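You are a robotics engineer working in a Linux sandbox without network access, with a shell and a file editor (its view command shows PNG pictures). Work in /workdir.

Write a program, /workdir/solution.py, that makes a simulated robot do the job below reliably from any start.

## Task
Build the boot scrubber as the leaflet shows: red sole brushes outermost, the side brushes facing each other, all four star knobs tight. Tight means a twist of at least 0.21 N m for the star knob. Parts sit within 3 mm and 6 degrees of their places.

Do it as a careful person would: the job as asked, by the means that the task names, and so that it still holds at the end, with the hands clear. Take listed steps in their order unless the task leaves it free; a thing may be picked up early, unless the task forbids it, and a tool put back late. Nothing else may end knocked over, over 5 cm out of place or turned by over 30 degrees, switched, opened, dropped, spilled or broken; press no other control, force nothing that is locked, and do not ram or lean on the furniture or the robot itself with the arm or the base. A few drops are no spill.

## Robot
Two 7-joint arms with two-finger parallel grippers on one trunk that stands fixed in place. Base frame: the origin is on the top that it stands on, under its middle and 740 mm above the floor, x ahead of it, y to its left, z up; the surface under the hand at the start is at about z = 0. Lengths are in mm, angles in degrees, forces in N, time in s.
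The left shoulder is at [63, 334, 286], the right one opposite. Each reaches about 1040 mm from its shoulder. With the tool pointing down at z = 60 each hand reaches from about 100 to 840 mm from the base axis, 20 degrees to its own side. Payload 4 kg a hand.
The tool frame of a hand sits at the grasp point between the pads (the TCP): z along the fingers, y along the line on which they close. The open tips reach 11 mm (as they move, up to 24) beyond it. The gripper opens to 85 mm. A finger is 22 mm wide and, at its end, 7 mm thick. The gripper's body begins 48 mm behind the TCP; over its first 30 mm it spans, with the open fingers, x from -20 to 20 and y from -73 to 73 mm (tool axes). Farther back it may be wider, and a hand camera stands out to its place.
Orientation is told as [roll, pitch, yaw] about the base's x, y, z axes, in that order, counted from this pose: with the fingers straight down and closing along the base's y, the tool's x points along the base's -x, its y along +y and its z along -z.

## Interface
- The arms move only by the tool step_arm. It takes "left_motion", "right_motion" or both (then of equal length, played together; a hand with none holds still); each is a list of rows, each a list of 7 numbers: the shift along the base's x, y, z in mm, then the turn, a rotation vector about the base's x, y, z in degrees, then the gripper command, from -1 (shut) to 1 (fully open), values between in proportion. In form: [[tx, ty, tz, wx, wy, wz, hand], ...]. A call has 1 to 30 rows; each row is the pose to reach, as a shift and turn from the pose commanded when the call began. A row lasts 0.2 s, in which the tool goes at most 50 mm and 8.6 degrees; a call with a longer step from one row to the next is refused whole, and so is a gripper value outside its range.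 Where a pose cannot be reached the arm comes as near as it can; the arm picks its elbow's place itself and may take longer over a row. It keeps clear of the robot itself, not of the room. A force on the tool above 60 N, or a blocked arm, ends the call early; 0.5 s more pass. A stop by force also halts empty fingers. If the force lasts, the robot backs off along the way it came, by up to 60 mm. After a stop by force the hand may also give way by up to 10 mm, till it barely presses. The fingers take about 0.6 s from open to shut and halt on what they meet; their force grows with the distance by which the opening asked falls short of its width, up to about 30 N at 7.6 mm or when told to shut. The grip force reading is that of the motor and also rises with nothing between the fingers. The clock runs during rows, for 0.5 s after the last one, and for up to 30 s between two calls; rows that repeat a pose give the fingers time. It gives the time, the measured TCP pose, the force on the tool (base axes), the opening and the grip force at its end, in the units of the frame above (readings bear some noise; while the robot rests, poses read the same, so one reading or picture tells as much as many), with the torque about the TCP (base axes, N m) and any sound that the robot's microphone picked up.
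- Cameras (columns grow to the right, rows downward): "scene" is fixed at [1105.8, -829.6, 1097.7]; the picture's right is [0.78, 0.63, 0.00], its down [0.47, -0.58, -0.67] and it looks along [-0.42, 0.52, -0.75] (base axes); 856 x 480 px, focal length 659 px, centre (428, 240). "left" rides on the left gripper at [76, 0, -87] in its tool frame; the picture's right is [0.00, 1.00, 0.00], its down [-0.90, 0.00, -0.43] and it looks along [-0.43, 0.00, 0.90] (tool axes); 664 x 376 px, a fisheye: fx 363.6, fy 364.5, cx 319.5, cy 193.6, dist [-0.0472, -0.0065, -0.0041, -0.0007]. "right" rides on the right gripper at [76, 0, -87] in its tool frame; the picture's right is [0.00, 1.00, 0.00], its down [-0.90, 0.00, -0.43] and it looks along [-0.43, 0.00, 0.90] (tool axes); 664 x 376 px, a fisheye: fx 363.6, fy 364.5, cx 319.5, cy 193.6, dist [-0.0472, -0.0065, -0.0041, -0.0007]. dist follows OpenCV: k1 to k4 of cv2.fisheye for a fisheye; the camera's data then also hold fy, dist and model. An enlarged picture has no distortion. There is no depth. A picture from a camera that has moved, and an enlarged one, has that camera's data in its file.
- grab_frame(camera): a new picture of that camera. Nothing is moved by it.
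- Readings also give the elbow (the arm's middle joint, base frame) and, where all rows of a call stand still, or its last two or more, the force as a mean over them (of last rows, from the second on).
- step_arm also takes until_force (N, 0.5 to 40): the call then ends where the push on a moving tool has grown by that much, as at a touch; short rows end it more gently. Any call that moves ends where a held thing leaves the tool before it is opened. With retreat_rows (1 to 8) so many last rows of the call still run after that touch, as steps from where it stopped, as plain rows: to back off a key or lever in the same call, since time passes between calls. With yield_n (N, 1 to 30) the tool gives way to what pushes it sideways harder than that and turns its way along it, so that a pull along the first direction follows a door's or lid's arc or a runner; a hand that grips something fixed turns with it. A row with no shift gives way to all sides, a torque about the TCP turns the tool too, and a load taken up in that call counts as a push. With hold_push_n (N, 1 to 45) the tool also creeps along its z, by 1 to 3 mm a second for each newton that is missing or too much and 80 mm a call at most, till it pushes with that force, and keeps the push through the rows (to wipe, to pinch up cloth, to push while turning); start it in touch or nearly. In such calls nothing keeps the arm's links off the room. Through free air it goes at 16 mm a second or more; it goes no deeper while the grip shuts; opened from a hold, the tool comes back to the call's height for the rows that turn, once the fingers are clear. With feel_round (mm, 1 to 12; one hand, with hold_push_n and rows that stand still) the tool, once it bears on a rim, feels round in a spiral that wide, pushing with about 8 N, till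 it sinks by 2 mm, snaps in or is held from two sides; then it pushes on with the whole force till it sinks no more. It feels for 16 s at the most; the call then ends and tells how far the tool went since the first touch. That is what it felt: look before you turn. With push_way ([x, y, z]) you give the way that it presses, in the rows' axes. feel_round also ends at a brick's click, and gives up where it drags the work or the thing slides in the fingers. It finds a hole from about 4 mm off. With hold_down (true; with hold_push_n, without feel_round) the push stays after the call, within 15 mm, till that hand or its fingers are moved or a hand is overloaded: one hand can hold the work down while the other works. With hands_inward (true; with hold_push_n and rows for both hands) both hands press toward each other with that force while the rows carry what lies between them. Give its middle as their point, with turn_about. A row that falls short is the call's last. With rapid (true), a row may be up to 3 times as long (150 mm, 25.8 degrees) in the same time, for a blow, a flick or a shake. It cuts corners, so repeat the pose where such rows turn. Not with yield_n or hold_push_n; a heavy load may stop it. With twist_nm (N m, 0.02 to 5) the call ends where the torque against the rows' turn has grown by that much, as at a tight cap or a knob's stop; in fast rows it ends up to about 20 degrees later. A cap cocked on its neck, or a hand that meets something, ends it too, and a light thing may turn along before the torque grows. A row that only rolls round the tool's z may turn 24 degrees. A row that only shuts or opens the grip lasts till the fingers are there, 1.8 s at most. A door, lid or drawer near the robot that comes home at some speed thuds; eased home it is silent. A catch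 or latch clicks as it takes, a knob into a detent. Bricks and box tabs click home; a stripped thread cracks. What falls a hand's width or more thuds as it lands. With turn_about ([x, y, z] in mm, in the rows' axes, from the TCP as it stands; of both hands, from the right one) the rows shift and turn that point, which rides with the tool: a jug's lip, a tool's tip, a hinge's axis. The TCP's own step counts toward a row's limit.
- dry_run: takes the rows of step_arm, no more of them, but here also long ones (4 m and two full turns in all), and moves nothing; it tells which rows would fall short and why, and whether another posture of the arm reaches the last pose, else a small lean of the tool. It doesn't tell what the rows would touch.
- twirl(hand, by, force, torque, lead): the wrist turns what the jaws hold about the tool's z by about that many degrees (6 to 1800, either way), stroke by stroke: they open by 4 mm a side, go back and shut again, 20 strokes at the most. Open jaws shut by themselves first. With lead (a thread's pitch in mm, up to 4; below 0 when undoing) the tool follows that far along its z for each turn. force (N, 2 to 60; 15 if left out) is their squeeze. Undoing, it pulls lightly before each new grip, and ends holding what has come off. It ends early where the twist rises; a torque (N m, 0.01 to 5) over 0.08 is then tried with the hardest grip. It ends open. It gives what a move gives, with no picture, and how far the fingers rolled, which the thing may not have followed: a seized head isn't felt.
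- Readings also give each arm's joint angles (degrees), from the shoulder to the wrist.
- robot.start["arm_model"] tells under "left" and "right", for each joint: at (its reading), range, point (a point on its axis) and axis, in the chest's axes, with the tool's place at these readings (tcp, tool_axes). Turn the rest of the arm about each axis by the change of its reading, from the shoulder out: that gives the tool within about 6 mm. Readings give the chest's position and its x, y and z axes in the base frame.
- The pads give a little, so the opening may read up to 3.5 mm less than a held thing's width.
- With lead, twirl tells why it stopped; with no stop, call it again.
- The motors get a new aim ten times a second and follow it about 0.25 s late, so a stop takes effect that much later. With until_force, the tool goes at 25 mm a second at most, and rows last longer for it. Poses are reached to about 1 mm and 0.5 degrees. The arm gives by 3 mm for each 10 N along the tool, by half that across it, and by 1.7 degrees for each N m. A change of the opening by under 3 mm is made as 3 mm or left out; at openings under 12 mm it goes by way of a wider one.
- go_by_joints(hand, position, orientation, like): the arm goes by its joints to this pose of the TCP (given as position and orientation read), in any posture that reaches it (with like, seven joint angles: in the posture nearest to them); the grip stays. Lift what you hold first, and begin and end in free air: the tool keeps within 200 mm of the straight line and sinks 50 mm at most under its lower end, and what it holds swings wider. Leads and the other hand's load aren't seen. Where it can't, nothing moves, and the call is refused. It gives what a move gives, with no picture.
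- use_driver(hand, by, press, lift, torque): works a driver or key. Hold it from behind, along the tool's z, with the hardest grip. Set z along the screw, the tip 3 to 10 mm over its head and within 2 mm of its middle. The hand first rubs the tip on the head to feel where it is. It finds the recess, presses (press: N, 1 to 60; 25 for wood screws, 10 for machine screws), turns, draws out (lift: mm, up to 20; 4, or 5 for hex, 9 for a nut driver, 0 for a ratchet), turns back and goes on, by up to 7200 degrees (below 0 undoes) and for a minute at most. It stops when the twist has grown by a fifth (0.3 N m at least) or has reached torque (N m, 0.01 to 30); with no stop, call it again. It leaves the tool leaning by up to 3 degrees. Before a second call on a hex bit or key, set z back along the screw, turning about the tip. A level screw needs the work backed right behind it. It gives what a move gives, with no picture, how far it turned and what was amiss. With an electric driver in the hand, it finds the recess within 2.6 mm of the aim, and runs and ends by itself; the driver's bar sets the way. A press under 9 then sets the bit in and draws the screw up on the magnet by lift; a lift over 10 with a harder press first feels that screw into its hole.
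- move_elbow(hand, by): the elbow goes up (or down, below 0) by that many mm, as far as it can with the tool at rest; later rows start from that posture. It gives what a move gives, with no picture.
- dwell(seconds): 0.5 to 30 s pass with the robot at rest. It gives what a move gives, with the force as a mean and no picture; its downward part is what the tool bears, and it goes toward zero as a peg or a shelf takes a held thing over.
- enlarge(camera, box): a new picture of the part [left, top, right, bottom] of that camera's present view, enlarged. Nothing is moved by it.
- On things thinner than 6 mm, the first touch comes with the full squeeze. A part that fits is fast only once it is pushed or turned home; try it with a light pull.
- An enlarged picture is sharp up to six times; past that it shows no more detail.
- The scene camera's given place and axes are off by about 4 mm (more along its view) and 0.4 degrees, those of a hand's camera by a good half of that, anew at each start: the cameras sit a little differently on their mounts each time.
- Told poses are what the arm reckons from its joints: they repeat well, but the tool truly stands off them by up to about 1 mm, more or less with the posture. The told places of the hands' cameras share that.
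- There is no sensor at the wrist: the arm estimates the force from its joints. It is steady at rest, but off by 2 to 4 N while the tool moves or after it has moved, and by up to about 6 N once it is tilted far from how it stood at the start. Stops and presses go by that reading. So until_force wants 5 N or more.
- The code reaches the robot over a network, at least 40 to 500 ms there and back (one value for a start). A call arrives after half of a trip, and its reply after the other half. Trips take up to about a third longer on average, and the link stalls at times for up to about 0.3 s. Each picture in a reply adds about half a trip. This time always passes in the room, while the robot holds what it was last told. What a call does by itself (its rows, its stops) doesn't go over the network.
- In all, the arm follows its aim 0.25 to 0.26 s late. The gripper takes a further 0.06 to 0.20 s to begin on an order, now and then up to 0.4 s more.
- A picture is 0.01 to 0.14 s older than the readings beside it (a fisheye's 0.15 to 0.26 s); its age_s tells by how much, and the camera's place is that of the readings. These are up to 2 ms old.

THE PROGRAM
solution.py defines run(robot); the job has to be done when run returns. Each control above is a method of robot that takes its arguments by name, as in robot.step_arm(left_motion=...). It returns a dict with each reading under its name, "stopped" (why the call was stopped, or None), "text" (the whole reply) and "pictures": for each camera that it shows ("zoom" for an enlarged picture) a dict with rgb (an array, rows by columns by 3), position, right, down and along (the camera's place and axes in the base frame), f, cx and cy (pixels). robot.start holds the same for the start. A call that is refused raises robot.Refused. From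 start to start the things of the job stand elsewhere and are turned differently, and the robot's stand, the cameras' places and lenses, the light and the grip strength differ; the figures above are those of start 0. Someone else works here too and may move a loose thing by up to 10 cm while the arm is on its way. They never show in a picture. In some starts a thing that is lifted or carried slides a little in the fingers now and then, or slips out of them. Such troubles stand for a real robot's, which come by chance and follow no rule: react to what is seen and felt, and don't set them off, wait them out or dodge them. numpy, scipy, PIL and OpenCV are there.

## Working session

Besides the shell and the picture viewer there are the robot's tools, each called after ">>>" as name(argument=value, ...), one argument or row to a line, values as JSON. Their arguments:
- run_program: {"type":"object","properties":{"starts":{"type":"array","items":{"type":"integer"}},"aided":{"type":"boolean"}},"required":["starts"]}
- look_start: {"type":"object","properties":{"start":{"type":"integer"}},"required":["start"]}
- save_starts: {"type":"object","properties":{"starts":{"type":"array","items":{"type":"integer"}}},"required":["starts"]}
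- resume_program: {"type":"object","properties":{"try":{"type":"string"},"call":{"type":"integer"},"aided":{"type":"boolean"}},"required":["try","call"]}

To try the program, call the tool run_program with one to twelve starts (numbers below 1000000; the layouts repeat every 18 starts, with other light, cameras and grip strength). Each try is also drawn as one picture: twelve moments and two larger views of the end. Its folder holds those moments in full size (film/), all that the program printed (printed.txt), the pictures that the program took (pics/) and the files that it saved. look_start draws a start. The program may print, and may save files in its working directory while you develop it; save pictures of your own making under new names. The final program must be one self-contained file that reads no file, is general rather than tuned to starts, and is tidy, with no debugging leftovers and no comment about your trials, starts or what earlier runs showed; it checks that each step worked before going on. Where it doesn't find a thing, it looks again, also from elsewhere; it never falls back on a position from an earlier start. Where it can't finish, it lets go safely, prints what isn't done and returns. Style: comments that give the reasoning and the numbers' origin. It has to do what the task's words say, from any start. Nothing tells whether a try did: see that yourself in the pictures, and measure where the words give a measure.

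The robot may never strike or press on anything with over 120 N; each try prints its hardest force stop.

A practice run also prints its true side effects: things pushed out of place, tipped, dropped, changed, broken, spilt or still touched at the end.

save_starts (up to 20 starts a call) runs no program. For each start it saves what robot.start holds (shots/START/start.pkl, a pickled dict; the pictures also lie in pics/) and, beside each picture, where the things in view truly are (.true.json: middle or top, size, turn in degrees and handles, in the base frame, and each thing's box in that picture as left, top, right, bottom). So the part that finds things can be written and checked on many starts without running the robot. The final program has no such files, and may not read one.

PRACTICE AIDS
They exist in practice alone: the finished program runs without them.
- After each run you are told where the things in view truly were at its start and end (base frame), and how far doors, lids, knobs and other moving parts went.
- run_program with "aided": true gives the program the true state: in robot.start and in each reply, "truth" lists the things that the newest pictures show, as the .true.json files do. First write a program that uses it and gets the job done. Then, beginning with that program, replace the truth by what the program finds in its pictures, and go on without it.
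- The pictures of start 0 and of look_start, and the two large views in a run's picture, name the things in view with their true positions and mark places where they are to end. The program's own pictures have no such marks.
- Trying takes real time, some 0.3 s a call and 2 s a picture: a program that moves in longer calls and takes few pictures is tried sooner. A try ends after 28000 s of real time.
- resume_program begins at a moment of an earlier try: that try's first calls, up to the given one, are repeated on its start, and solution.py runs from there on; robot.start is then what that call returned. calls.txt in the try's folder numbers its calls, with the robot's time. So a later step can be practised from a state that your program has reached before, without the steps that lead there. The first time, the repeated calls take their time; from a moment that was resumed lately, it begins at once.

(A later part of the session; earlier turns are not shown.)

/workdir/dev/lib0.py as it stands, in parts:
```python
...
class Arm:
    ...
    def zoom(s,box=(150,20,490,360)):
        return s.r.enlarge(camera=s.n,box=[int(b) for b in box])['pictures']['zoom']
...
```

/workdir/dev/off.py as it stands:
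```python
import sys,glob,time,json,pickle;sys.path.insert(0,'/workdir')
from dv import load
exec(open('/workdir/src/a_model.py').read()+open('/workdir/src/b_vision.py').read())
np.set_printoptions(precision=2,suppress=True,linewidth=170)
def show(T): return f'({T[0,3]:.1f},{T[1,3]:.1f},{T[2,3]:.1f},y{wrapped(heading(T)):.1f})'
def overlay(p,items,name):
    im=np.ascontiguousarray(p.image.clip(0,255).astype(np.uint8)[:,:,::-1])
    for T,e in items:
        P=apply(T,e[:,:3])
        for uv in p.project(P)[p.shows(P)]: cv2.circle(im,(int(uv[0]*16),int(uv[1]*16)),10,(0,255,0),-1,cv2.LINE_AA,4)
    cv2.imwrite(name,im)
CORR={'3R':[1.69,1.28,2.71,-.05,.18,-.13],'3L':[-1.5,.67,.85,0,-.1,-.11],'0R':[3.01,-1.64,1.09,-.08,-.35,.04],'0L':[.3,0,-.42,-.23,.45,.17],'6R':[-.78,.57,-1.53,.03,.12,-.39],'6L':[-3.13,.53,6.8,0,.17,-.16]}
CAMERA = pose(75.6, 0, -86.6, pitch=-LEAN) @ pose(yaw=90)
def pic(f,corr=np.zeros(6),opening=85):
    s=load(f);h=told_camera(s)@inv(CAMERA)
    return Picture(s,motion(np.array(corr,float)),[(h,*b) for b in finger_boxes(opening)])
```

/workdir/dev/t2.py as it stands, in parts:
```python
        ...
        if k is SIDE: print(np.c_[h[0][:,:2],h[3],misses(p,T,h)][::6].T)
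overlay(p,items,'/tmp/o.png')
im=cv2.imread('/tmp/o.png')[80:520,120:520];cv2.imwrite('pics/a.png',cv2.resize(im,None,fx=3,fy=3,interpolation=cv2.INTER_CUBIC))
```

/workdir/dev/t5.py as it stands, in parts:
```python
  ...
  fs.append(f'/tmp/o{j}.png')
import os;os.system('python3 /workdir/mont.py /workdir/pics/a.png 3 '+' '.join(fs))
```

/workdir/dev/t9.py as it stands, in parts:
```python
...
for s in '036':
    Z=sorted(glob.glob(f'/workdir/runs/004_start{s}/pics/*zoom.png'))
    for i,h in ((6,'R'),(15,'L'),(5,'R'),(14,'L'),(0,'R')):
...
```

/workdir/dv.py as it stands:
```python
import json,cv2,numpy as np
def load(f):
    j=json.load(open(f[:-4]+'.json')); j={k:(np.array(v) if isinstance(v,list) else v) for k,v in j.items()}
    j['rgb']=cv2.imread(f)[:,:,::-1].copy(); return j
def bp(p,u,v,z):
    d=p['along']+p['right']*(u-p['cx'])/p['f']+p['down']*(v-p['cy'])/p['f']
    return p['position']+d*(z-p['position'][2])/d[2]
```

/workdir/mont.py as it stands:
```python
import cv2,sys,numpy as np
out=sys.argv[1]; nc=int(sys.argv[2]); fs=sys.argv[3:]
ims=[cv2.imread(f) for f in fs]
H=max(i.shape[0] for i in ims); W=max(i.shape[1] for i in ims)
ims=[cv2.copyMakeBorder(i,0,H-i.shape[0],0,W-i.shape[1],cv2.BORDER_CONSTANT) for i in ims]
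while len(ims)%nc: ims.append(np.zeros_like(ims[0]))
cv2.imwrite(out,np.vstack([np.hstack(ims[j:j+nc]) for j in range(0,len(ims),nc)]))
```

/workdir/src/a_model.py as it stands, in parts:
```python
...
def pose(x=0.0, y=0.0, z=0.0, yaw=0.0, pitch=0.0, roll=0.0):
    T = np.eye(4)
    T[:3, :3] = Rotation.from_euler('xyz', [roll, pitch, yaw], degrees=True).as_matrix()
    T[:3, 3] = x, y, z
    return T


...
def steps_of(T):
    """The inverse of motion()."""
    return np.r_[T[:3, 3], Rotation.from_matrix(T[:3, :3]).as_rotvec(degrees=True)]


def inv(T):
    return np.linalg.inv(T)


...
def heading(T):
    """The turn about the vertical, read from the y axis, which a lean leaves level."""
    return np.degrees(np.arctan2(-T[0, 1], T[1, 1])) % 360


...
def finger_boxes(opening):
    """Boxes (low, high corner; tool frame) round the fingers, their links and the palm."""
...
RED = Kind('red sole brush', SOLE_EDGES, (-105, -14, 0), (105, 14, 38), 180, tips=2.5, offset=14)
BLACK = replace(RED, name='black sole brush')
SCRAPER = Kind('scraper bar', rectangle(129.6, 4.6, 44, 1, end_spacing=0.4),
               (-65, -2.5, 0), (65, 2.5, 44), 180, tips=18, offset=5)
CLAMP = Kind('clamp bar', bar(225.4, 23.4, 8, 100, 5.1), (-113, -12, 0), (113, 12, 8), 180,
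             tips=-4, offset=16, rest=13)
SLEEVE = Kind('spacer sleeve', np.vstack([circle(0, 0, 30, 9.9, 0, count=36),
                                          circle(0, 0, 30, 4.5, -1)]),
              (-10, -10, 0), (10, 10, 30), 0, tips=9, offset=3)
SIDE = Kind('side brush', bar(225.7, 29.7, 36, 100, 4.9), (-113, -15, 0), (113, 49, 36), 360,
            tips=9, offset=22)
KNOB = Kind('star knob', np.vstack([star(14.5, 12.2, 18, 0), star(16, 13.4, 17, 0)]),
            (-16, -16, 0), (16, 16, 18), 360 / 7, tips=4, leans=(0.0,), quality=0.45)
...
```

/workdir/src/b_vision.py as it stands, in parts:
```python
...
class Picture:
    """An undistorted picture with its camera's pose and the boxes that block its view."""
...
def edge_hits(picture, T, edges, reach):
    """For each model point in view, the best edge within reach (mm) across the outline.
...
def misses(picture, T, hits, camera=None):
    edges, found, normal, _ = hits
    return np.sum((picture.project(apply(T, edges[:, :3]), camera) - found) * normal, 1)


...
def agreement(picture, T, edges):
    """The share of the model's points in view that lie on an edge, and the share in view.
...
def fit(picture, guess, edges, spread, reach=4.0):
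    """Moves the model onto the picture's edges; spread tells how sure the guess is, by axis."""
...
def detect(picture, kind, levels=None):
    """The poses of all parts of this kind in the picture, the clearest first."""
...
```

```bash
cd /workdir && tail -22 runs/006_start6/log.txt | cut -c1-230; for s in 3 2; do echo; grep -E "IN_HAND|check|!!|stopp|calibrate" runs/006_start$s/log.txt | cut -c1-200; done
```

```text
   loose [pic30 spacer sleeve] -> [<542.1 -433.8 4.9 r0.0 p0.0 y0.0> <402.8 -442.4 5.1 r-0.0 p-0.0 y-0.0> <472.4 -438.1 5.0 r0.0 p0.0 y-0.0>]  
   loose [pic30 clamp bar] -> []  
   loose [pic30 scraper bar] -> [<340.2 -299.0 2.6 r-0.0 p-0.0 y93.6> <380.2 -296.5 2.4 r-0.0 p-0.0 y93.6>]  
   plan [red sole brush <493.9 -286.7 5.2 r-0.0 p0.0 y93.6> <534.1 -10.7 8.0 r0.0 p0.0 y85.7>] -> [right <493.7 -282.8 33.6 r-0.0 p25.5 y-86.4>]  
      31 step_ r t 79.9 <494.7 -318.2 139.0 r-0.3 p25.5 y-86.5> F [-1.5, -0.6, -0.3] [0.01, -0.22, -0.12] w 85.2 q [-45, 43, -48, 98, 7, 53, 93]  
         err [-0.37  0.09 -0.07] [-0.02  0.27  0.05]
      33 step_ r t 82.3 <493.3 -282.7 86.6 r0.2 p25.6 y-86.2> F [-2.7, -0.6, 0.9] [-0.07, -0.42, -0.16] w 45.3 q [-39, 48, -45, 103, 9, 42, 90]  
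         err [-0.2   0.39  0.19] [ 0.11 -0.17  0.07]
      34 step_ r t 85.5 <493.2 -283.0 33.3 r0.2 p25.6 y-86.2> F [-2.1, -0.9, 1.6] [-0.09, -0.34, -0.27] w 45.3 q [-37, 53, -41, 105, 12, 36, 91] {'until_force': 10} 
         err [-0.3   0.09 -0.11] [ 0.11 -0.17  0.07]
      35 step_ r t 87.1 <493.4 -283.2 33.6 r0.2 p25.6 y-86.2> F [-2.8, -0.7, 3.3] [-0.01, -0.37, -0.19] w 27.9 q [-37, 53, -41, 104, 12, 36, 91]  
   IN_HAND red sole brush pic36 change [-0.19  0.58 -0.    0.    0.   -0.01] on plate <48.7 -278.7 5.0 r0.0 p0.0 y97.9> q [1.   0.43]
      37 step_ r t 89.0 <493.7 -283.4 63.4 r0.2 p25.5 y-86.2> F [0.0, -1.0, 1.4] [-0.1, -0.22, -0.05] w 21.9 q [-38, 50, -44, 104, 11, 39, 90]  
         err [ 0.3 -0.2 -0.2] [-0.1  -0.01 -0.  ]
   take [right red sole brush <493.9 -286.7 5.2 r-0.0 p0.0 y93.6> <493.7 -282.8 33.6 r-0.0 p25.5 y-86.4>] -> <-15.9 -0.6 24.1 r-0.1 p25.6 y-179.9>  
   fetch [red sole brush#0] -> [right <-15.9 -0.6 24.1 r-0.1 p25.6 y-179.9>]  
>> mount [right red sole brush#0 <-15.9 -0.6 24.1 r-0.1 p25.6 y-179.9>]
      38 step_ r t 92.3 <463.4 -7.1 189.5 r0.0 p25.8 y-94.2> F [-0.7, -0.7, 0.6] [-0.07, -0.15, -0.07] w 21.9 q [-2, 33, -42, 100, 2, 37, 52]  
         err [-0.25  0.48 -0.31] [ 0.21  0.17 -0.02]
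   measure_plate [pic39] -> None plate <465.1 -5.8 -0.0 r-0.0 p0.0 y-4.6> 
  !! mount the red sole brush has left the fingers
  !! build the red sole brush has left the fingers

>> calibrate [right]
   calibrate [right] -> None  corr [ 2.22  2.02  2.55  0.15  0.04 -0.04]
>> calibrate [left]
   calibrate [left] -> None  corr [-1.78  0.9   0.81  0.11 -0.12 -0.07]
   IN_HAND red sole brush pic37 change [-0.48 -0.88 -0.    0.    0.   -0.27] on plate <34.9 -299.8 5.0 r0.0 p0.0 y87.8> q [1.   0.43]
   IN_HAND red sole brush pic40 change [ 0.44 -0.18 -0.33  0.   -0.07  0.07] on plate <-0.1 -4.5 161.0 r0.3 p-0.2 y90.2> q [0.99 0.43]
   IN_HAND red sole brush pic42 change [-0.09  0.42  1.31 -0.    0.59  0.05] on plate <68.9 -0.3 34.8 r0.1 p0.6 y90.4> q [1.   0.43]
   IN_HAND red sole brush pic46 change [ 0.15 -0.35 -0.79  0.   -0.61 -0.01] on plate <69.4 -0.1 10.1 r0.1 p-0.7 y89.9> q [0.9  0.43]
   IN_HAND red sole brush pic48 change [-0.6   0.07 -0.31 -0.   -0.25  0.01] on plate <68.9 0.0 8.7 r0.0 p-0.3 y89.9> q [0.9  0.43]
   check [right red sole brush#0 <638.6 44.6 37.2 r0.3 p25.6 y-89.1>] -> [[ 0.31  0.91  1.38 -0.   -1.07  0.12] [0.80 0.65]]  
   IN_HAND black sole brush pic58 change [-0.75 -0.81 -0.    0.    0.   -0.13] on plate <93.7 -301.4 5.0 r-0.0 p-0.0 y88.1> q [0.99 0.43]
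   IN_HAND black sole brush pic61 change [ 0.07  0.01 -3.66 -0.   -2.19  0.01] on plate <0.6 -3.9 158.3 r-0.1 p-2.5 y90.1> q [0.97 0.42]
   IN_HAND black sole brush pic63 change [ 0.24  0.34  0.18  0.    0.11 -0.  ] on plate <22.5 -0.6 34.2 r-0.1 p0.1 y90.2> q [0.97 0.42]
   IN_HAND black sole brush pic67 change [ 0.16 -0.54 -0.77  0.   -0.35  0.07] on plate <23.3 0.4 10.5 r0.3 p-0.5 y89.7> q [0.87 0.44]
   IN_HAND black sole brush pic69 change [-0.14  0.15 -0.66  0.   -0.45 -0.02] on plate <23.3 0.0 8.1 r0.1 p-0.4 y90.2> q [0.97 0.44]
   check [right black sole brush#1 <592.3 44.1 35.8 r-0.0 p25.4 y-89.4>] -> [[-0.64  0.03  2.77 -0.   -0.81  0.33] [0.99 0.65]]  
   IN_HAND black sole brush pic79 change [-0.75 -0.4  -0.    0.    0.   -0.19] on plate <-80.2 -296.9 5.0 r-0.0 p-0.0 y88.0> q [0.99 0.43]
   IN_HAND black sole brush pic82 change [ 0.62  0.2  -0.06  0.    0.06  0.15] on plate <2.0 -4.2 161.8 r-0.0 p-0.1 y90.0> q [0.95 0.43]
   IN_HAND black sole brush pic84 change [-0.13  0.1   0.39  0.    0.34 -0.05] on plate <-23.0 -0.1 33.9 r-0.0 p0.2 y89.9> q [0.99 0.43]
   IN_HAND black sole brush pic88 change [-0.1  -0.14 -1.26  0.   -0.61 -0.06] on plate <-22.8 0.1 10.2 r-0.0 p-0.4 y89.9> q [0.87 0.43]
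   IN_HAND black sole brush pic90 change [-0.08  0.04 -0.03  0.   -0.11 -0.1 ] on plate <-22.5 0.0 8.1 r0.0 p-0.5 y90.3> q [0.9  0.42]
   check [right black sole brush#2 <546.2 44.5 36.6 r-0.2 p25.3 y-89.5>] -> [[ 0.02 -0.22  4.08  0.   -0.11  0.32] [0.94 0.65]]  
   IN_HAND red sole brush pic100 change [-0.81 -0.62  0.    0.   -0.    0.18] on plate <-22.1 -298.6 5.0 r-0.0 p-0.0 y88.4> q [1.   0.43]
   IN_HAND red sole brush pic103 change [-0.34 -0.35 -0.08 -0.    0.01 -0.03] on plate <0.3 -3.7 160.9 r0.3 p-0.2 y90.1> q [0.88 0.43]
   IN_HAND red sole brush pic105 change [ 0.55  0.3   0.09  0.    0.34 -0.01] on plate <-69.0 -0.6 34.1 r-0.3 p0.5 y89.9> q [1.   0.43]
   IN_HAND red sole brush pic109 change [ 0.16 -0.04 -0.45  0.   -0.65 -0.01] on plate <-69.0 0.4 10.0 r-0.2 p-0.8 y89.9> q [0.87 0.43]
   IN_HAND red sole brush pic111 change [-0.25 -0.07 -0.77  0.   -0.38 -0.  ] on plate <-68.9 0.2 8.1 r0.5 p-0.6 y89.9> q [0.94 0.43]
   check [right red sole brush#3 <500.3 43.4 36.7 r-0.1 p25.5 y-89.8>] -> [[ 0.44 -0.13  1.89  0.   -0.71 -0.24] [0.81 0.65]]  
   IN_HAND scraper bar pic121 change [-1.68 -0.7  -0.    0.    0.   -0.42] on plate <-136.3 -298.1 5.0 r-0.0 p0.0 y87.6> q [0.72 0.42]
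   IN_HAND scraper bar pic124 change [-0.04  0.28 -0.   -0.    0.   -0.24] on plate <0.0 2.4 145.7 r0.2 p0.0 y89.8> q [0.62 0.42]
   IN_HAND scraper bar pic126 change [-0.21  0.06 -0.   -0.    0.    0.13] on plate <122.8 -0.3 44.4 r0.2 p0.0 y89.9> q [0.69 0.42]
   IN_HAND scraper bar pic130 change [ 0.35 -0.17 -0.    0.    0.   -0.08] on plate <123.1 0.7 21.4 r-0.1 p-0.3 y90.1> q [0.76 0.45]
   IN_HAND scraper bar pic132 change [-0.21  0.14 -0.   -0.    0.    0.09] on plate <123.0 0.4 9.4 r0.2 p0.0 y90.0> q [0.75 0.42]
   check [right scraper bar#4 <692.4 36.6 51.8 r0.2 p25.6 y-89.0>] -> [[ 0.72 -0.03 -0.53  0.    0.37  0.05] [1.00 0.49]]  
   IN_HAND scraper bar pic142 change [-2.04 -0.5  -0.    0.    0.   -0.48] on plate <-176.3 -296.8 5.0 r-0.0 p0.0 y87.5> q [0.64 0.43]
   IN_HAND scraper bar pic145 change [-0.46  0.66 -0.   -0.    0.   -0.2 ] on plate <1.2 1.9 145.8 r-0.1 p0.0 y89.9> q [0.62 0.42]
   IN_HAND scraper bar pic147 change [ 0.3  -0.11 -0.    0.    0.   -0.04] on plate <-123.2 0.5 45.0 r-0.1 p0.0 y89.8> q [0.66 0.42]
   IN_HAND scraper bar pic151 change [-0.11  0.1  -0.   -0.    0.    0.15] on plate <-122.2 -0.3 24.3 r-0.2 p-0.2 y90.2> q [0.78 0.42]
      152 step_ r t 260.8 <446.9 36.6 65.8 r-0.3 p25.6 y-89.1> F [2.0, -1.2, 0.9] [-0.28, 0.19, -0.05] w 4.9 q [3, 49, -42, 103, 23, 23, 39] {'until_force': 12} ["stopped in row 4 (right hand): the fo
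   IN_HAND scraper bar pic153 change [-1.06  0.14 -0.   -0.    0.    0.06] on plate <-122.5 -0.9 21.5 r-0.0 p-0.1 y90.1> q [0.91 0.42]
   check [right scraper bar#5 <446.1 35.6 52.3 r-0.3 p25.5 y-89.0>] -> [[ 0.    0.43  0.21 -0.    0.01 -0.02] [0.00 0.50]]  
   IN_HAND clamp bar pic168 change [ 0.26 -1.28 -0.   -0.   -0.    0.07] on plate <50.1 295.2 13.0 r-0.0 p0.0 y90.4> q [1.   0.43]
   IN_HAND clamp bar pic171 change [-1.05  0.16 -0.43 -0.   -0.23  0.03] on plate <-5.2 1.5 166.2 r0.0 p0.1 y179.7> q [0.97 0.42]
   IN_HAND clamp bar pic173 change [-0.1  -0.03  0.18 -0.    0.29 -0.  ] on plate <-0.1 -93.5 119.2 r-0.1 p-0.0 y-179.8> q [0.97 0.42]
   IN_HAND clamp bar pic177 change [ 0.14 -0.18 -0.33 -0.    0.07 -0.01] on plate <-0.1 -93.5 96.4 r-0.1 p0.1 y-179.9> q [1.   0.44]
   IN_HAND clamp bar pic179 change [-0.4   0.43  1.15 -0.   -0.77 -0.12] on plate <0.2 -93.3 52.9 r0.3 p-0.9 y-180.0> q [0.71 0.43]
  !! measure_plate the plate isn't where it was
  !! check the plate isn't where it was
  !! mount the plate isn't where it was
  !! build the plate isn't where it was

>> calibrate [right]
   calibrate [right] -> None  corr [ 1.44  1.33 -3.28  0.13 -0.05  0.11]
>> calibrate [left]
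   calibrate [left] -> None  corr [-2.25 -1.19 -1.73 -0.15 -0.28  0.15]
   IN_HAND red sole brush pic36 change [-0.36 -0.86 -0.    0.    0.    0.01] on plate <39.1 -300.5 5.0 r0.0 p0.0 y84.4> q [1.   0.43]
   IN_HAND red sole brush pic39 change [ 0.08 -0.32 -0.67  0.   -0.19  0.05] on plate <1.0 -3.4 160.7 r0.2 p-0.2 y90.0> q [0.99 0.43]
   IN_HAND red sole brush pic41 change [ 0.16  0.31  0.32  0.    0.16 -0.01] on plate <69.4 -0.4 34.4 r-0.2 p0.2 y90.1> q [1.   0.43]
   IN_HAND red sole brush pic45 change [-0.06  0.07  0.22  0.    0.31  0.01] on plate <68.9 0.2 11.0 r-0.0 p-0.0 y89.6> q [0.93 0.43]
   IN_HAND red sole brush pic47 change [-0.44  0.07 -0.23  0.   -0.65 -0.08] on plate <68.8 -0.2 8.5 r-0.2 p-0.3 y90.0> q [1.   0.43]
   check [right red sole brush#0 <683.5 -6.8 36.6 r0.2 p25.4 y-88.3>] -> [[-0.12  0.59  1.06 -0.   -0.17  0.05] [0.86 0.63]]  
   IN_HAND black sole brush pic57 change [-0.26  0.01 -0.    0.    0.   -0.02] on plate <-78.4 -288.3 5.0 r0.0 p0.0 y84.1> q [0.99 0.43]
   IN_HAND black sole brush pic60 change [ 0.09 -0.33  0.    0.   -0.32 -0.01] on plate <1.4 -5.7 161.5 r-0.3 p-0.5 y90.1> q [0.99 0.43]
   IN_HAND black sole brush pic62 change [-0.4   0.3  -0.29 -0.    0.29 -0.  ] on plate <23.0 -0.9 34.3 r0.1 p0.4 y90.0> q [0.99 0.43]
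   IN_HAND black sole brush pic66 change [ 0.75 -0.12 -0.74  0.   -0.16 -0.04] on plate <23.2 0.6 10.2 r0.0 p0.2 y89.9> q [0.99 0.43]
   IN_HAND black sole brush pic68 change [-0.46  0.17 -0.52  0.   -0.51 -0.02] on plate <23.0 -0.4 7.6 r-0.5 p-0.6 y90.0> q [0.99 0.42]
   check [right black sole brush#1 <637.3 -7.7 36.1 r-0.1 p25.5 y-88.2>] -> [[-0.56  0.51  2.35 -0.   -0.   -0.06] [1.00 0.63]]  
   IN_HAND black sole brush pic78 change [-0.16 -0.48  0.    0.   -0.   -0.  ] on plate <95.2 -306.6 5.0 r-0.0 p0.0 y84.1> q [0.99 0.43]
   IN_HAND black sole brush pic81 change [ 0.2   0.31 -0.31 -0.   -0.09 -0.  ] on plate <0.8 -6.1 160.9 r0.2 p0.0 y89.5> q [0.95 0.43]
   IN_HAND black sole brush pic83 change [ 0.01 -0.15  0.31  0.    0.2  -0.03] on plate <-23.2 0.5 34.3 r-0.2 p0.2 y90.1> q [0.99 0.43]
   IN_HAND black sole brush pic87 change [ 0.1   0.12 -0.4   0.   -0.15  0.03] on plate <-23.0 0.4 10.8 r0.3 p-0.0 y89.8> q [0.96 0.43]
   IN_HAND black sole brush pic89 change [-0.16  0.29 -0.84 -0.   -0.49  0.01] on plate <-23.3 0.3 7.9 r-0.3 p-0.6 y90.2> q [0.99 0.42]
   check [right black sole brush#2 <591.4 -8.9 36.7 r-0.0 p25.5 y-87.7>] -> [[-0.15  0.05  1.48  0.   -0.16  0.3 ] [0.93 0.62]]  
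   IN_HAND red sole brush pic99 change [-0.8  -0.65 -0.    0.    0.    0.03] on plate <-20.1 -294.6 5.0 r-0.0 p0.0 y84.1> q [0.99 0.43]
   IN_HAND red sole brush pic102 change [-0.12  0.09 -0.06  0.   -0.08  0.06] on plate <1.5 -4.3 161.3 r-0.1 p-0.3 y89.8> q [0.89 0.43]
   IN_HAND red sole brush pic104 change [ 0.29  0.19 -0.15  0.    0.1  -0.01] on plate <-69.4 0.3 34.0 r0.2 p0.0 y90.3> q [0.99 0.43]
   IN_HAND red sole brush pic108 change [ 0.24 -0.43 -0.71  0.   -0.44 -0.06] on plate <-69.0 0.0 9.8 r0.1 p-0.4 y90.2> q [0.94 0.43]
   IN_HAND red sole brush pic110 change [-0.08  0.61 -0.49 -0.   -0.46  0.07] on plate <-69.1 0.2 7.9 r-0.2 p-0.6 y89.7> q [0.99 0.43]
   check [right red sole brush#3 <545.4 -11.2 36.2 r-0.2 p25.4 y-88.0>] -> [[ 0.04 -0.42  0.67  0.   -0.59 -0.24] [0.89 0.63]]  
   IN_HAND scraper bar pic122 change [ 0.19 -0.01  0.    0.   -0.    0.14] on plate <-173.9 -280.1 0.0 r-0.0 p0.0 y84.2> q [0.91 0.45]
   IN_HAND scraper bar pic125 change [-2.    0.13 -0.   -0.    0.    0.21] on plate <1.3 0.7 146.0 r-0.1 p0.1 y90.0> q [0.78 0.42]
   IN_HAND scraper bar pic127 change [-1.64 -0.28 -0.    0.    0.   -0.2 ] on plate <122.4 -1.9 44.8 r0.3 p0.1 y90.0> q [0.6  0.42]
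   IN_HAND scraper bar pic131 change [-0.52 -0.09 -0.    0.    0.    0.46] on plate <123.9 -1.4 26.4 r-0.3 p-0.3 y90.2> q [0.81 0.42]
      132 step_ r t 223.3 <737.5 -11.6 70.9 r0.0 p25.8 y-88.2> F [0.3, -1.7, 1.3] [0.13, -0.11, 0.09] w 4.8 q [6, 76, -44, 29, 19, 72, 70] {'until_force': 12} ["stopped in row 4 (right hand): the forc
   IN_HAND scraper bar pic133 change [ 0.19  0.09 -0.   -0.    0.    0.07] on plate <123.1 -1.7 26.6 r0.0 p0.1 y90.3> q [0.88 0.42]
   check [right scraper bar#4 <737.8 -14.0 52.3 r-0.0 p25.9 y-87.9>] -> [[-0. -0.  0. -0. -0.  0.] [0.00 0.49]]  
  !! fetch no loose scraper bar is to be seen within reach
  !! build no loose scraper bar is to be seen within reach
```

```bash
cd /workdir && cat >> dev/off.py <<'EOF'
import os
class Run:
    def __init__(s,name):
        s.d=glob.glob(f'/workdir/runs/{name}')[0];s.pics,s.held=pickle.load(open(s.d+'/dbg.pkl','rb'))[:2]
        s.files=sorted(glob.glob(s.d+'/pics/*zoom.png'),key=lambda f:int(os.path.basename(f).split('_')[0]))
        s.files=[f for f in s.files if cv2.imread(f).shape[1]==664] if len(s.files)!=len(s.pics) else s.files
    def i(s,n): return [p[0] for p in s.pics].index(n)
    def file(s,n): return s.files[s.i(n)]
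    def pic(s,n):
        _,name,corr,hand,w=s.pics[s.i(n)]
        p=Picture(load(s.file(n)),corr,[(hand,*b) for b in finger_boxes(w)]);p.hand=hand;return p
    def part(s,n):
        h=[h for h in s.held if h[0]==n][0];return {k.name:k for k in (RED,BLACK,SCRAPER,CLAMP,SLEEVE,SIDE,KNOB)}[h[1]],s.pics[s.i(n)][3]@h[2],h[3]
    def show(s,ns,out='/workdir/pics/a.png',cols=3,crop=None,scale=1):
        ims=[]
        for n in ns:
            try:
                k,T,P=s.part(n);overlay(s.pic(n),[(T,k.edges)],'/tmp/o.png');im=cv2.imread('/tmp/o.png')
            except IndexError: im=cv2.imread(s.file(n))
            if crop: im=im[crop[1]:crop[3],crop[0]:crop[2]]
            im=cv2.resize(im,None,fx=scale,fy=scale,interpolation=cv2.INTER_CUBIC if scale>1 else cv2.INTER_AREA);cv2.putText(im,str(n),(5,22),0,.8,(0,255,255),2);ims.append(im)
        while len(ims)%cols: ims.append(0*ims[0])
        cv2.imwrite(out,np.vstack([np.hstack(ims[j:j+cols]) for j in range(0,len(ims),cols)]))
EOF
cat > v.py <<'EOF'
# v.py run out cols scale n...
exec(open('/workdir/dev/off.py').read())
a=sys.argv;Run(a[1]).show([int(x) for x in a[5:]],f'/workdir/pics/{a[2]}.png',int(a[3]),scale=float(a[4]))
EOF
python3 v.py 006_start3 a 3 1 138 142 147 153 157 183; python3 v.py 006_start6 b 2 0.8 36 39
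```

```text
(no output)
```

View /workdir/pics/a.png

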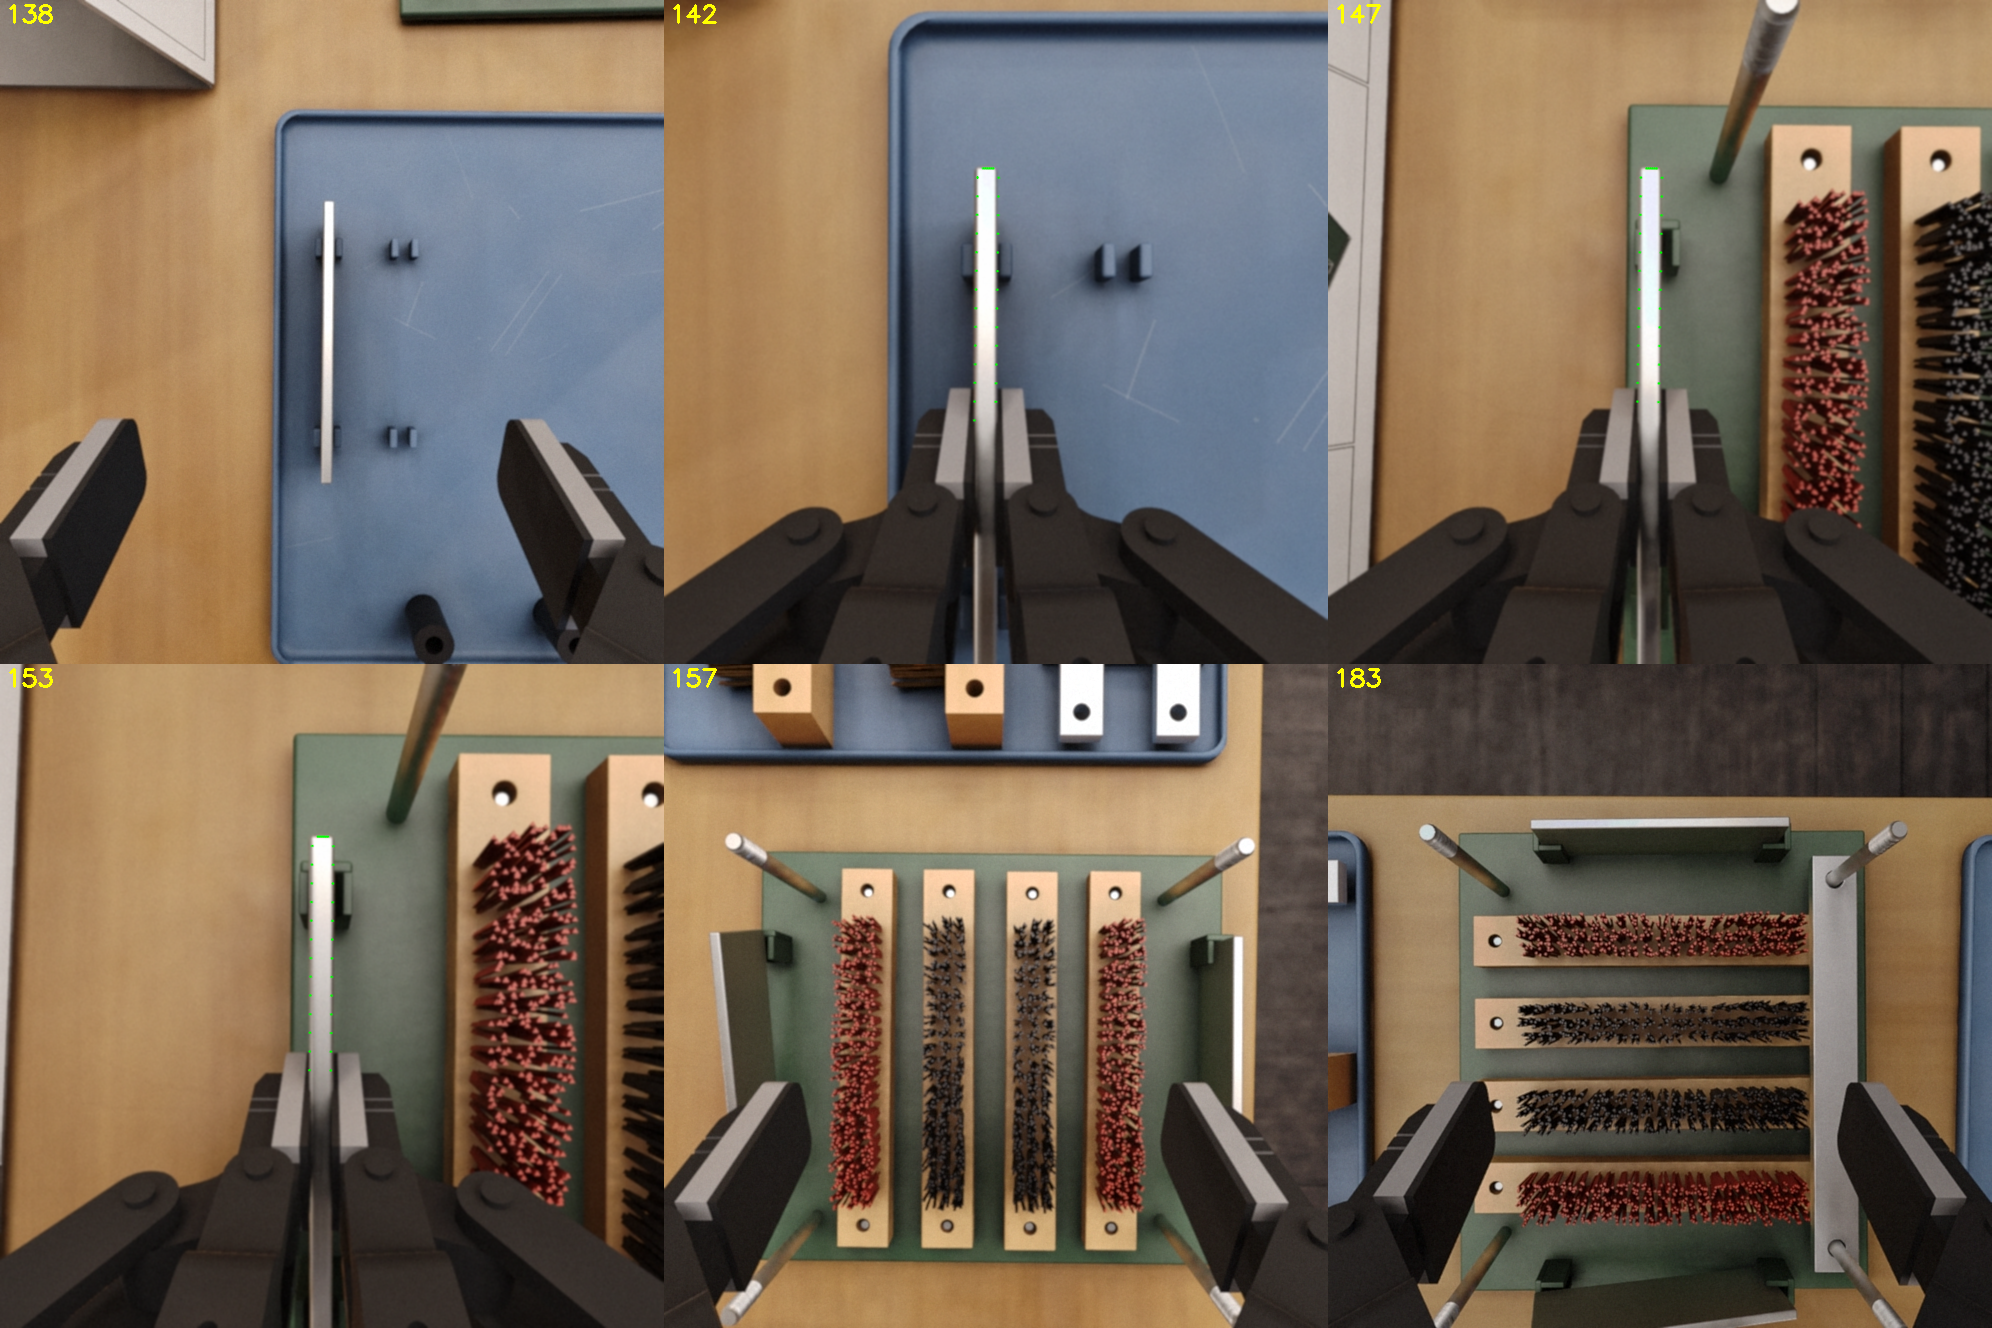

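View /workdir/pics/b.png

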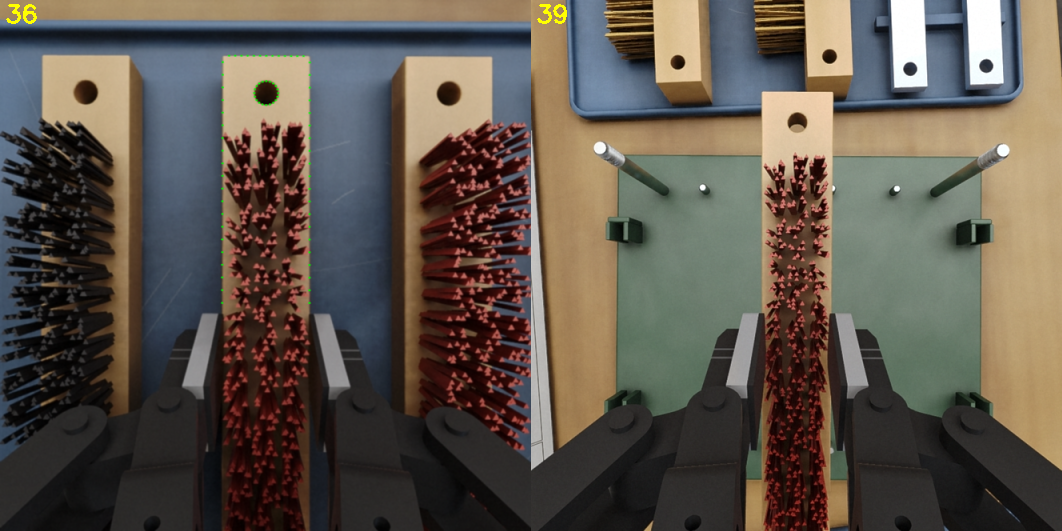

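```bash
cd /workdir && cat > dev/t10.py <<'EOF'
exec(open('/workdir/dev/off.py').read())
r=Run('006_start3')
M=np.array([steps_of(inv(CAMERA)@inv(r.pic(p[0]).hand)@r.pic(p[0]).told) for p in r.pics if p[1]=='right'])
print(M.mean(0),M.std(0),np.abs(M-M.mean(0)).max(0))
for a,b in ((117,121),(138,142)):
    p=r.pic(a)
    for T in detect(p,SCRAPER):
        F=fit(p,pose(*T[:2,3],5,heading(T)),SCRAPER.edges,(5,5,.01,.01,.01,1),2)
        print(a,show(T),show(F),agreement(p,F,SCRAPER.edges),p.camera[:3,3])
    k,T,P=r.part(b);p=r.pic(b);print(b,show(T),p.camera[:3,3],p.hand[:3,3],p.centre,p.f)
    h=edge_hits(p,T,k.edges,1.5);print(np.c_[h[0][:,:2],misses(p,T,h)][::3].T)
EOF
python3 dev/t10.py; grep -A3 "13[4-9] step\|14[0-4] step" runs/006_start3/log.txt | cut -c1-170 | head -24; sed -n 137,142p runs/006_start3/calls.txt | cut -c1-200
```

```text
[ 0.35 -0.3   0.83 -0.05 -0.01 -0.03] [0.27 0.22 0.17 0.05 0.04 0.03] [0.99 0.57 0.48 0.17 0.13 0.08]
117 (395.3,-257.5,2.9,y88.6) (395.6,-258.1,5.0,y88.6) (np.float64(0.5), 1.0) [ 436.19 -259.86  275.26]
117 (435.4,-258.4,2.7,y88.5) (435.4,-257.8,5.0,y88.5) (np.float64(0.5), 1.0) [ 436.19 -259.86  275.26]
121 (436.1,-259.5,5.0,y88.1) [ 438.47 -234.57  156.16] [ 435.3 -263.6   48.8] [330.2 344.2] 496.1
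[[14.17 26.33 38.47 50.62 62.77 54.67 42.52 30.38 18.23 64.8  64.8 ]
 [-2.3  -2.3  -2.3  -2.3  -2.3   2.3   2.3   2.3   2.3  -0.65  0.65]
 [ 0.27  1.11  1.4   2.05  2.66  0.42  0.57  1.13  0.57  0.04 -0.02]]
138 (395.6,-257.3,2.8,y88.5) (395.6,-256.6,5.0,y88.5) (np.float64(0.5), 1.0) [ 396.98 -258.36  275.46]
142 (396.1,-258.7,5.0,y88.0) [ 399.36 -232.37  156.55] [ 395.2 -261.6   49.3] [330.2 344.2] 496.1
[[14.17 26.33 38.47 50.62 62.77 54.67 42.52 30.38 18.23 64.8  64.8 ]
 [-2.3  -2.3  -2.3  -2.3  -2.3   2.3   2.3   2.3   2.3  -1.08  0.22]
 [-0.25  1.11  1.61  2.49  3.33  0.3   0.79  1.13  0.13  0.13 -0.02]]
      134 step_ r t 232.0 <692.8 36.8 161.8 r0.3 p25.4 y-88.9> F [0.8, -1.1, 0.8] [0.11, 0.17, -0.04] w 12.1 q [8, 66, -47, 38, 20, 72, 59]  
         err [ 0.4 -0.2 -0.2] [-0.  0. -0.]
      135 step_ r t 234.7 <569.2 39.3 190.5 r0.2 p25.8 y-89.1> F [-0.5, -1.2, 0.5] [0.33, 0.13, -0.15] w 85.1 q [0, 51, -50, 72, 19, 54, 48]  
         err [-0.02  0.42  0.21] [ 0.2   0.   -0.05]
   measure_plate [pic136] -> None plate <569.9 39.6 -0.0 r0.0 p0.0 y0.5> 
   check [right scraper bar#4 <692.4 36.6 51.8 r0.2 p25.6 y-89.0>] -> [[ 0.72 -0.03 -0.53  0.    0.37  0.05] [1.00 0.49]]  
--
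      137 step_ r t 238.3 <393.5 -287.9 168.2 r0.0 p25.4 y-91.0> F [-0.2, 0.2, 1.0] [-0.06, 0.19, -0.21] w 85.1 q [-62, 38, -70, 118, 14, 46, 76]  
         err [-0.76 -0.09 -0.45] [-0.1   0.    0.29]
      139 step_ r t 240.4 <396.2 -262.0 108.3 r-0.2 p25.5 y-91.9> F [1.7, -0.7, 0.4] [0.05, 0.45, -0.09] w 22.0 q [-52, 42, -60, 123, 19, 33, 71]  
         err [ 0.7  -0.07  0.01] [ 0.01  0.18 -0.32]
      140 step_ r t 243.7 <395.5 -261.6 49.2 r-0.2 p25.5 y-91.5> F [0.6, -0.3, 0.1] [-0.01, 0.16, 0.18] w 22.0 q [-45, 48, -50, 125, 26, 23, 70] {'until_force': 10} 
         err [-0.    0.33 -0.09] [0.   0.18 0.08]
      141 step_ r t 245.3 <395.2 -261.6 49.3 r-0.3 p25.5 y-91.5> F [-0.2, -0.2, 0.3] [-0.01, 0.19, 0.13] w 4.9 q [-45, 48, -50, 125, 26, 23, 70]  
   IN_HAND scraper bar pic142 change [-2.04 -0.5  -0.    0.    0.   -0.48] on plate <-176.3 -296.8 5.0 r-0.0 p0.0 y87.5> q [0.64 0.43]
      143 step_ r t 247.1 <395.9 -262.2 80.1 r-0.2 p25.5 y-91.5> F [-0.1, -1.0, -2.4] [0.17, 0.22, -0.2] w 4.9 q [-49, 45, -55, 124, 22, 28, 71]  
         err [ 0.7 -0.6  0.8] [-0.   -0.09 -0.04]
   take [right scraper bar <395.2 -257.1 4.3 r0.0 p0.0 y88.7> <395.1 -262.3 48.6 r0.0 p25.5 y-91.3>] -> <-16.4 1.0 41.2 r0.6 p25.5 y-179.3>  
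   fetch [scraper bar#5] -> [right <-16.4 1.0 41.2 r0.6 p25.5 y-179.3>]  
--
      144 step_ r t 250.6 <570.4 39.3 190.1 r-0.2 p25.5 y-89.1> F [1.9, -1.1, -3.0] [0.06, 0.32, 0.05] w 4.9 q [1, 51, -49, 71, 17, 55, 49]  
         err [-0.27  0.49 -0.24] [ 0.   -0.09 -0.1 ]
   measure_plate [pic145] -> None plate <569.4 39.9 -0.0 r0.0 p0.0 y0.3> 
   IN_HAND scraper bar pic145 change [-0.46  0.66 -0.   -0.    0.   -0.2 ] on plate <1.2 1.9 145.8 r-0.1 p0.0 y89.9> q [0.62 0.42]
137 235.0 s enlarge
138 238.3 s step_arm
139 238.5 s enlarge
140 240.4 s step_arm
141 243.7 s step_arm
142 245.3 s step_arm
```

```bash
cd /workdir && for s in 3:125:133 3:146:155 2:126:135; do IFS=: read a b c <<<$s; sed -n "/ $b step/,/ $c \(step\|enl\)/p" runs/006_start$a/log.txt | head -18 | sed 's/ q \[[^]]*\]//' | cut -c1-260; echo; done; Z=($(ls runs/005_start3/pics/*zoom.png)); python3 mont.py pics/a.png 2 ${Z[1]} ${Z[2]}
```

```text
      125 step_ r t 220.7 <692.6 36.9 88.2 r0.0 p25.6 y-89.1> F [-0.1, -0.8, -2.0] [0.07, -0.05, -0.03] w 4.9  
         err [ 0.01 -0.08 -0.59] [-0.    0.18 -0.25]
   IN_HAND scraper bar pic126 change [-0.21  0.06 -0.   -0.    0.    0.13] on plate <122.8 -0.3 44.4 r0.2 p0.0 y89.9>
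      127 step_ r t 222.6 <692.6 36.9 80.2 r0.0 p25.6 y-89.1> F [-0.6, -0.6, -2.6] [0.21, -0.02, 0.04] w 4.9  
         err [-0.04 -0.29  0.41] [-0.    0.18 -0.12]
      128 step_ r t 224.0 <692.5 37.3 76.2 r0.5 p25.3 y-88.5> F [1.4, -1.3, -1.2] [0.2, 0.09, 0.0] w 4.9  
         err [-0.14  0.11  0.41] [-0.29 -0.28  0.27]
      129 step_ r t 226.2 <692.5 37.3 65.2 r0.3 p25.9 y-88.7> F [-0.7, -0.8, -1.0] [0.05, -0.04, 0.15] w 5.2 {'until_force': 10} 
         err [-0.14  0.11 -0.59] [ 0.3  -0.08  0.15]
   IN_HAND scraper bar pic130 change [ 0.35 -0.17 -0.    0.    0.   -0.08] on plate <123.1 0.7 21.4 r-0.1 p-0.3 y90.1>
      131 step_ r t 228.3 <692.8 37.4 53.2 r0.0 p25.6 y-89.0> F [0.3, -0.5, 0.2] [0.26, 0.18, 0.07] w 4.9 {'until_force': 12} 
         err [0.32 0.56 1.91] [-0.    0.18 -0.1 ]
   IN_HAND scraper bar pic132 change [-0.21  0.14 -0.   -0.    0.    0.09] on plate <123.0 0.4 9.4 r0.2 p0.0 y90.0>
      133 step_ r t 230.0 <692.4 37.0 52.0 r0.3 p25.4 y-88.9> F [-0.2, -1.0, 0.0] [0.16, 0.09, -0.1] w 12.1  

      146 step_ r t 253.3 <445.9 36.9 89.3 r-0.2 p25.5 y-89.1> F [0.3, 0.1, -3.4] [0.05, 0.23, -0.04] w 4.9  
         err [-0.39  0.18  0.  ] [-0.   -0.09 -0.14]
   IN_HAND scraper bar pic147 change [ 0.3  -0.11 -0.    0.    0.   -0.04] on plate <-123.2 0.5 45.0 r-0.1 p0.0 y89.8>
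      148 step_ r t 255.3 <447.0 36.0 80.0 r-0.2 p25.5 y-88.6> F [0.2, -1.7, -2.5] [0.01, 0.3, 0.0] w 4.9  
         err [ 0.82 -0.42 -0.3 ] [ 0.   -0.09  0.32]
      149 step_ r t 256.6 <445.9 36.3 76.8 r-0.1 p25.7 y-89.2> F [0.6, -1.9, 0.3] [0.1, 0.27, 0.02] w 4.9  
         err [-0.28 -0.12  0.5 ] [ 0.2  -0.18 -0.33]
      150 step_ r t 258.8 <446.9 36.1 68.6 r-0.1 p25.7 y-88.8> F [-0.8, -2.8, 5.0] [0.09, 0.13, -0.18] w 5.2 {'until_force': 10} 
         err [ 0.72 -0.32  2.3 ] [ 0.2  -0.18  0.07]
   IN_HAND scraper bar pic151 change [-0.11  0.1  -0.   -0.    0.    0.15] on plate <-122.2 -0.3 24.3 r-0.2 p-0.2 y90.2>
      152 step_ r t 260.8 <446.9 36.6 65.8 r-0.3 p25.6 y-89.1> F [2.0, -1.2, 0.9] [-0.28, 0.19, -0.05] w 4.9 {'until_force': 12} ["stopped in row 4 (right hand): the force on the tool changed by as much as was asked; the commanded pose now lies on the row's li
         err [ 0.63  0.07 14.  ] [0.1  0.   0.01]
   IN_HAND scraper bar pic153 change [-1.06  0.14 -0.   -0.    0.    0.06] on plate <-122.5 -0.9 21.5 r-0.0 p-0.1 y90.1>
      154 step_ r t 262.5 <446.1 37.1 65.6 r-0.7 p25.2 y-88.8> F [-0.8, -0.6, -0.8] [0.03, 0.06, -0.08] w 12.1  
      155 step_ r t 264.5 <445.7 36.8 162.3 r-0.7 p25.2 y-88.9> F [-0.7, -0.7, -0.7] [0.2, 0.11, -0.23] w 12.1  

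      126 step_ r t 215.7 <737.0 -12.2 89.1 r-0.3 p25.8 y-88.1> F [-0.4, 0.1, -2.7] [-0.08, -0.02, -0.05] w 4.8  
         err [-0.65 -0.21 -0.19] [-0.11  0.27  0.19]
   IN_HAND scraper bar pic127 change [-1.64 -0.28 -0.    0.    0.   -0.2 ] on plate <122.4 -1.9 44.8 r0.3 p0.1 y90.0>
      128 step_ r t 217.6 <737.9 -10.4 80.2 r0.2 p25.9 y-87.9> F [-0.6, 0.7, -2.3] [-0.06, -0.17, -0.02] w 4.8  
         err [ 0.57 -0.04 -0.09] [ 0.   -0.18 -0.03]
      129 step_ r t 219.0 <737.8 -10.7 78.9 r-0.2 p26.4 y-88.1> F [-0.6, 0.4, 2.3] [0.24, -0.25, -0.14] w 4.8  
         err [ 0.47 -0.34  2.61] [ 0.49  0.2  -0.06]
      130 step_ r t 221.4 <738.0 -11.4 70.7 r0.3 p26.2 y-88.1> F [-1.1, -2.8, 8.4] [0.17, -0.03, -0.03] w 4.8 {'until_force': 10} 
         err [ 0.67 -1.04  4.41] [ 0.31 -0.26 -0.28]
   IN_HAND scraper bar pic131 change [-0.52 -0.09 -0.    0.    0.    0.46] on plate <123.9 -1.4 26.4 r-0.3 p-0.3 y90.2>
      132 step_ r t 223.3 <737.5 -11.6 70.9 r0.0 p25.8 y-88.2> F [0.3, -1.7, 1.3] [0.13, -0.11, 0.09] w 4.8 {'until_force': 12} ["stopped in row 4 (right hand): the force on the tool changed by as much as was asked; the commanded pose now lies on the row's lin
         err [ 0.29 -1.76 19.11] [-0.1  -0.    0.22]
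   IN_HAND scraper bar pic133 change [ 0.19  0.09 -0.   -0.    0.    0.07] on plate <123.1 -1.7 26.6 r0.0 p0.1 y90.3>
      134 step_ r t 225.0 <736.9 -10.2 70.6 r-0.3 p25.3 y-88.3> F [-0.1, 0.8, -0.7] [-0.06, -0.1, -0.04] w 12.0  
      135 step_ r t 226.7 <737.1 -10.4 162.2 r-0.3 p25.3 y-88.3> F [-0.3, 0.7, -1.3] [0.02, -0.21, -0.1] w 12.0  
```

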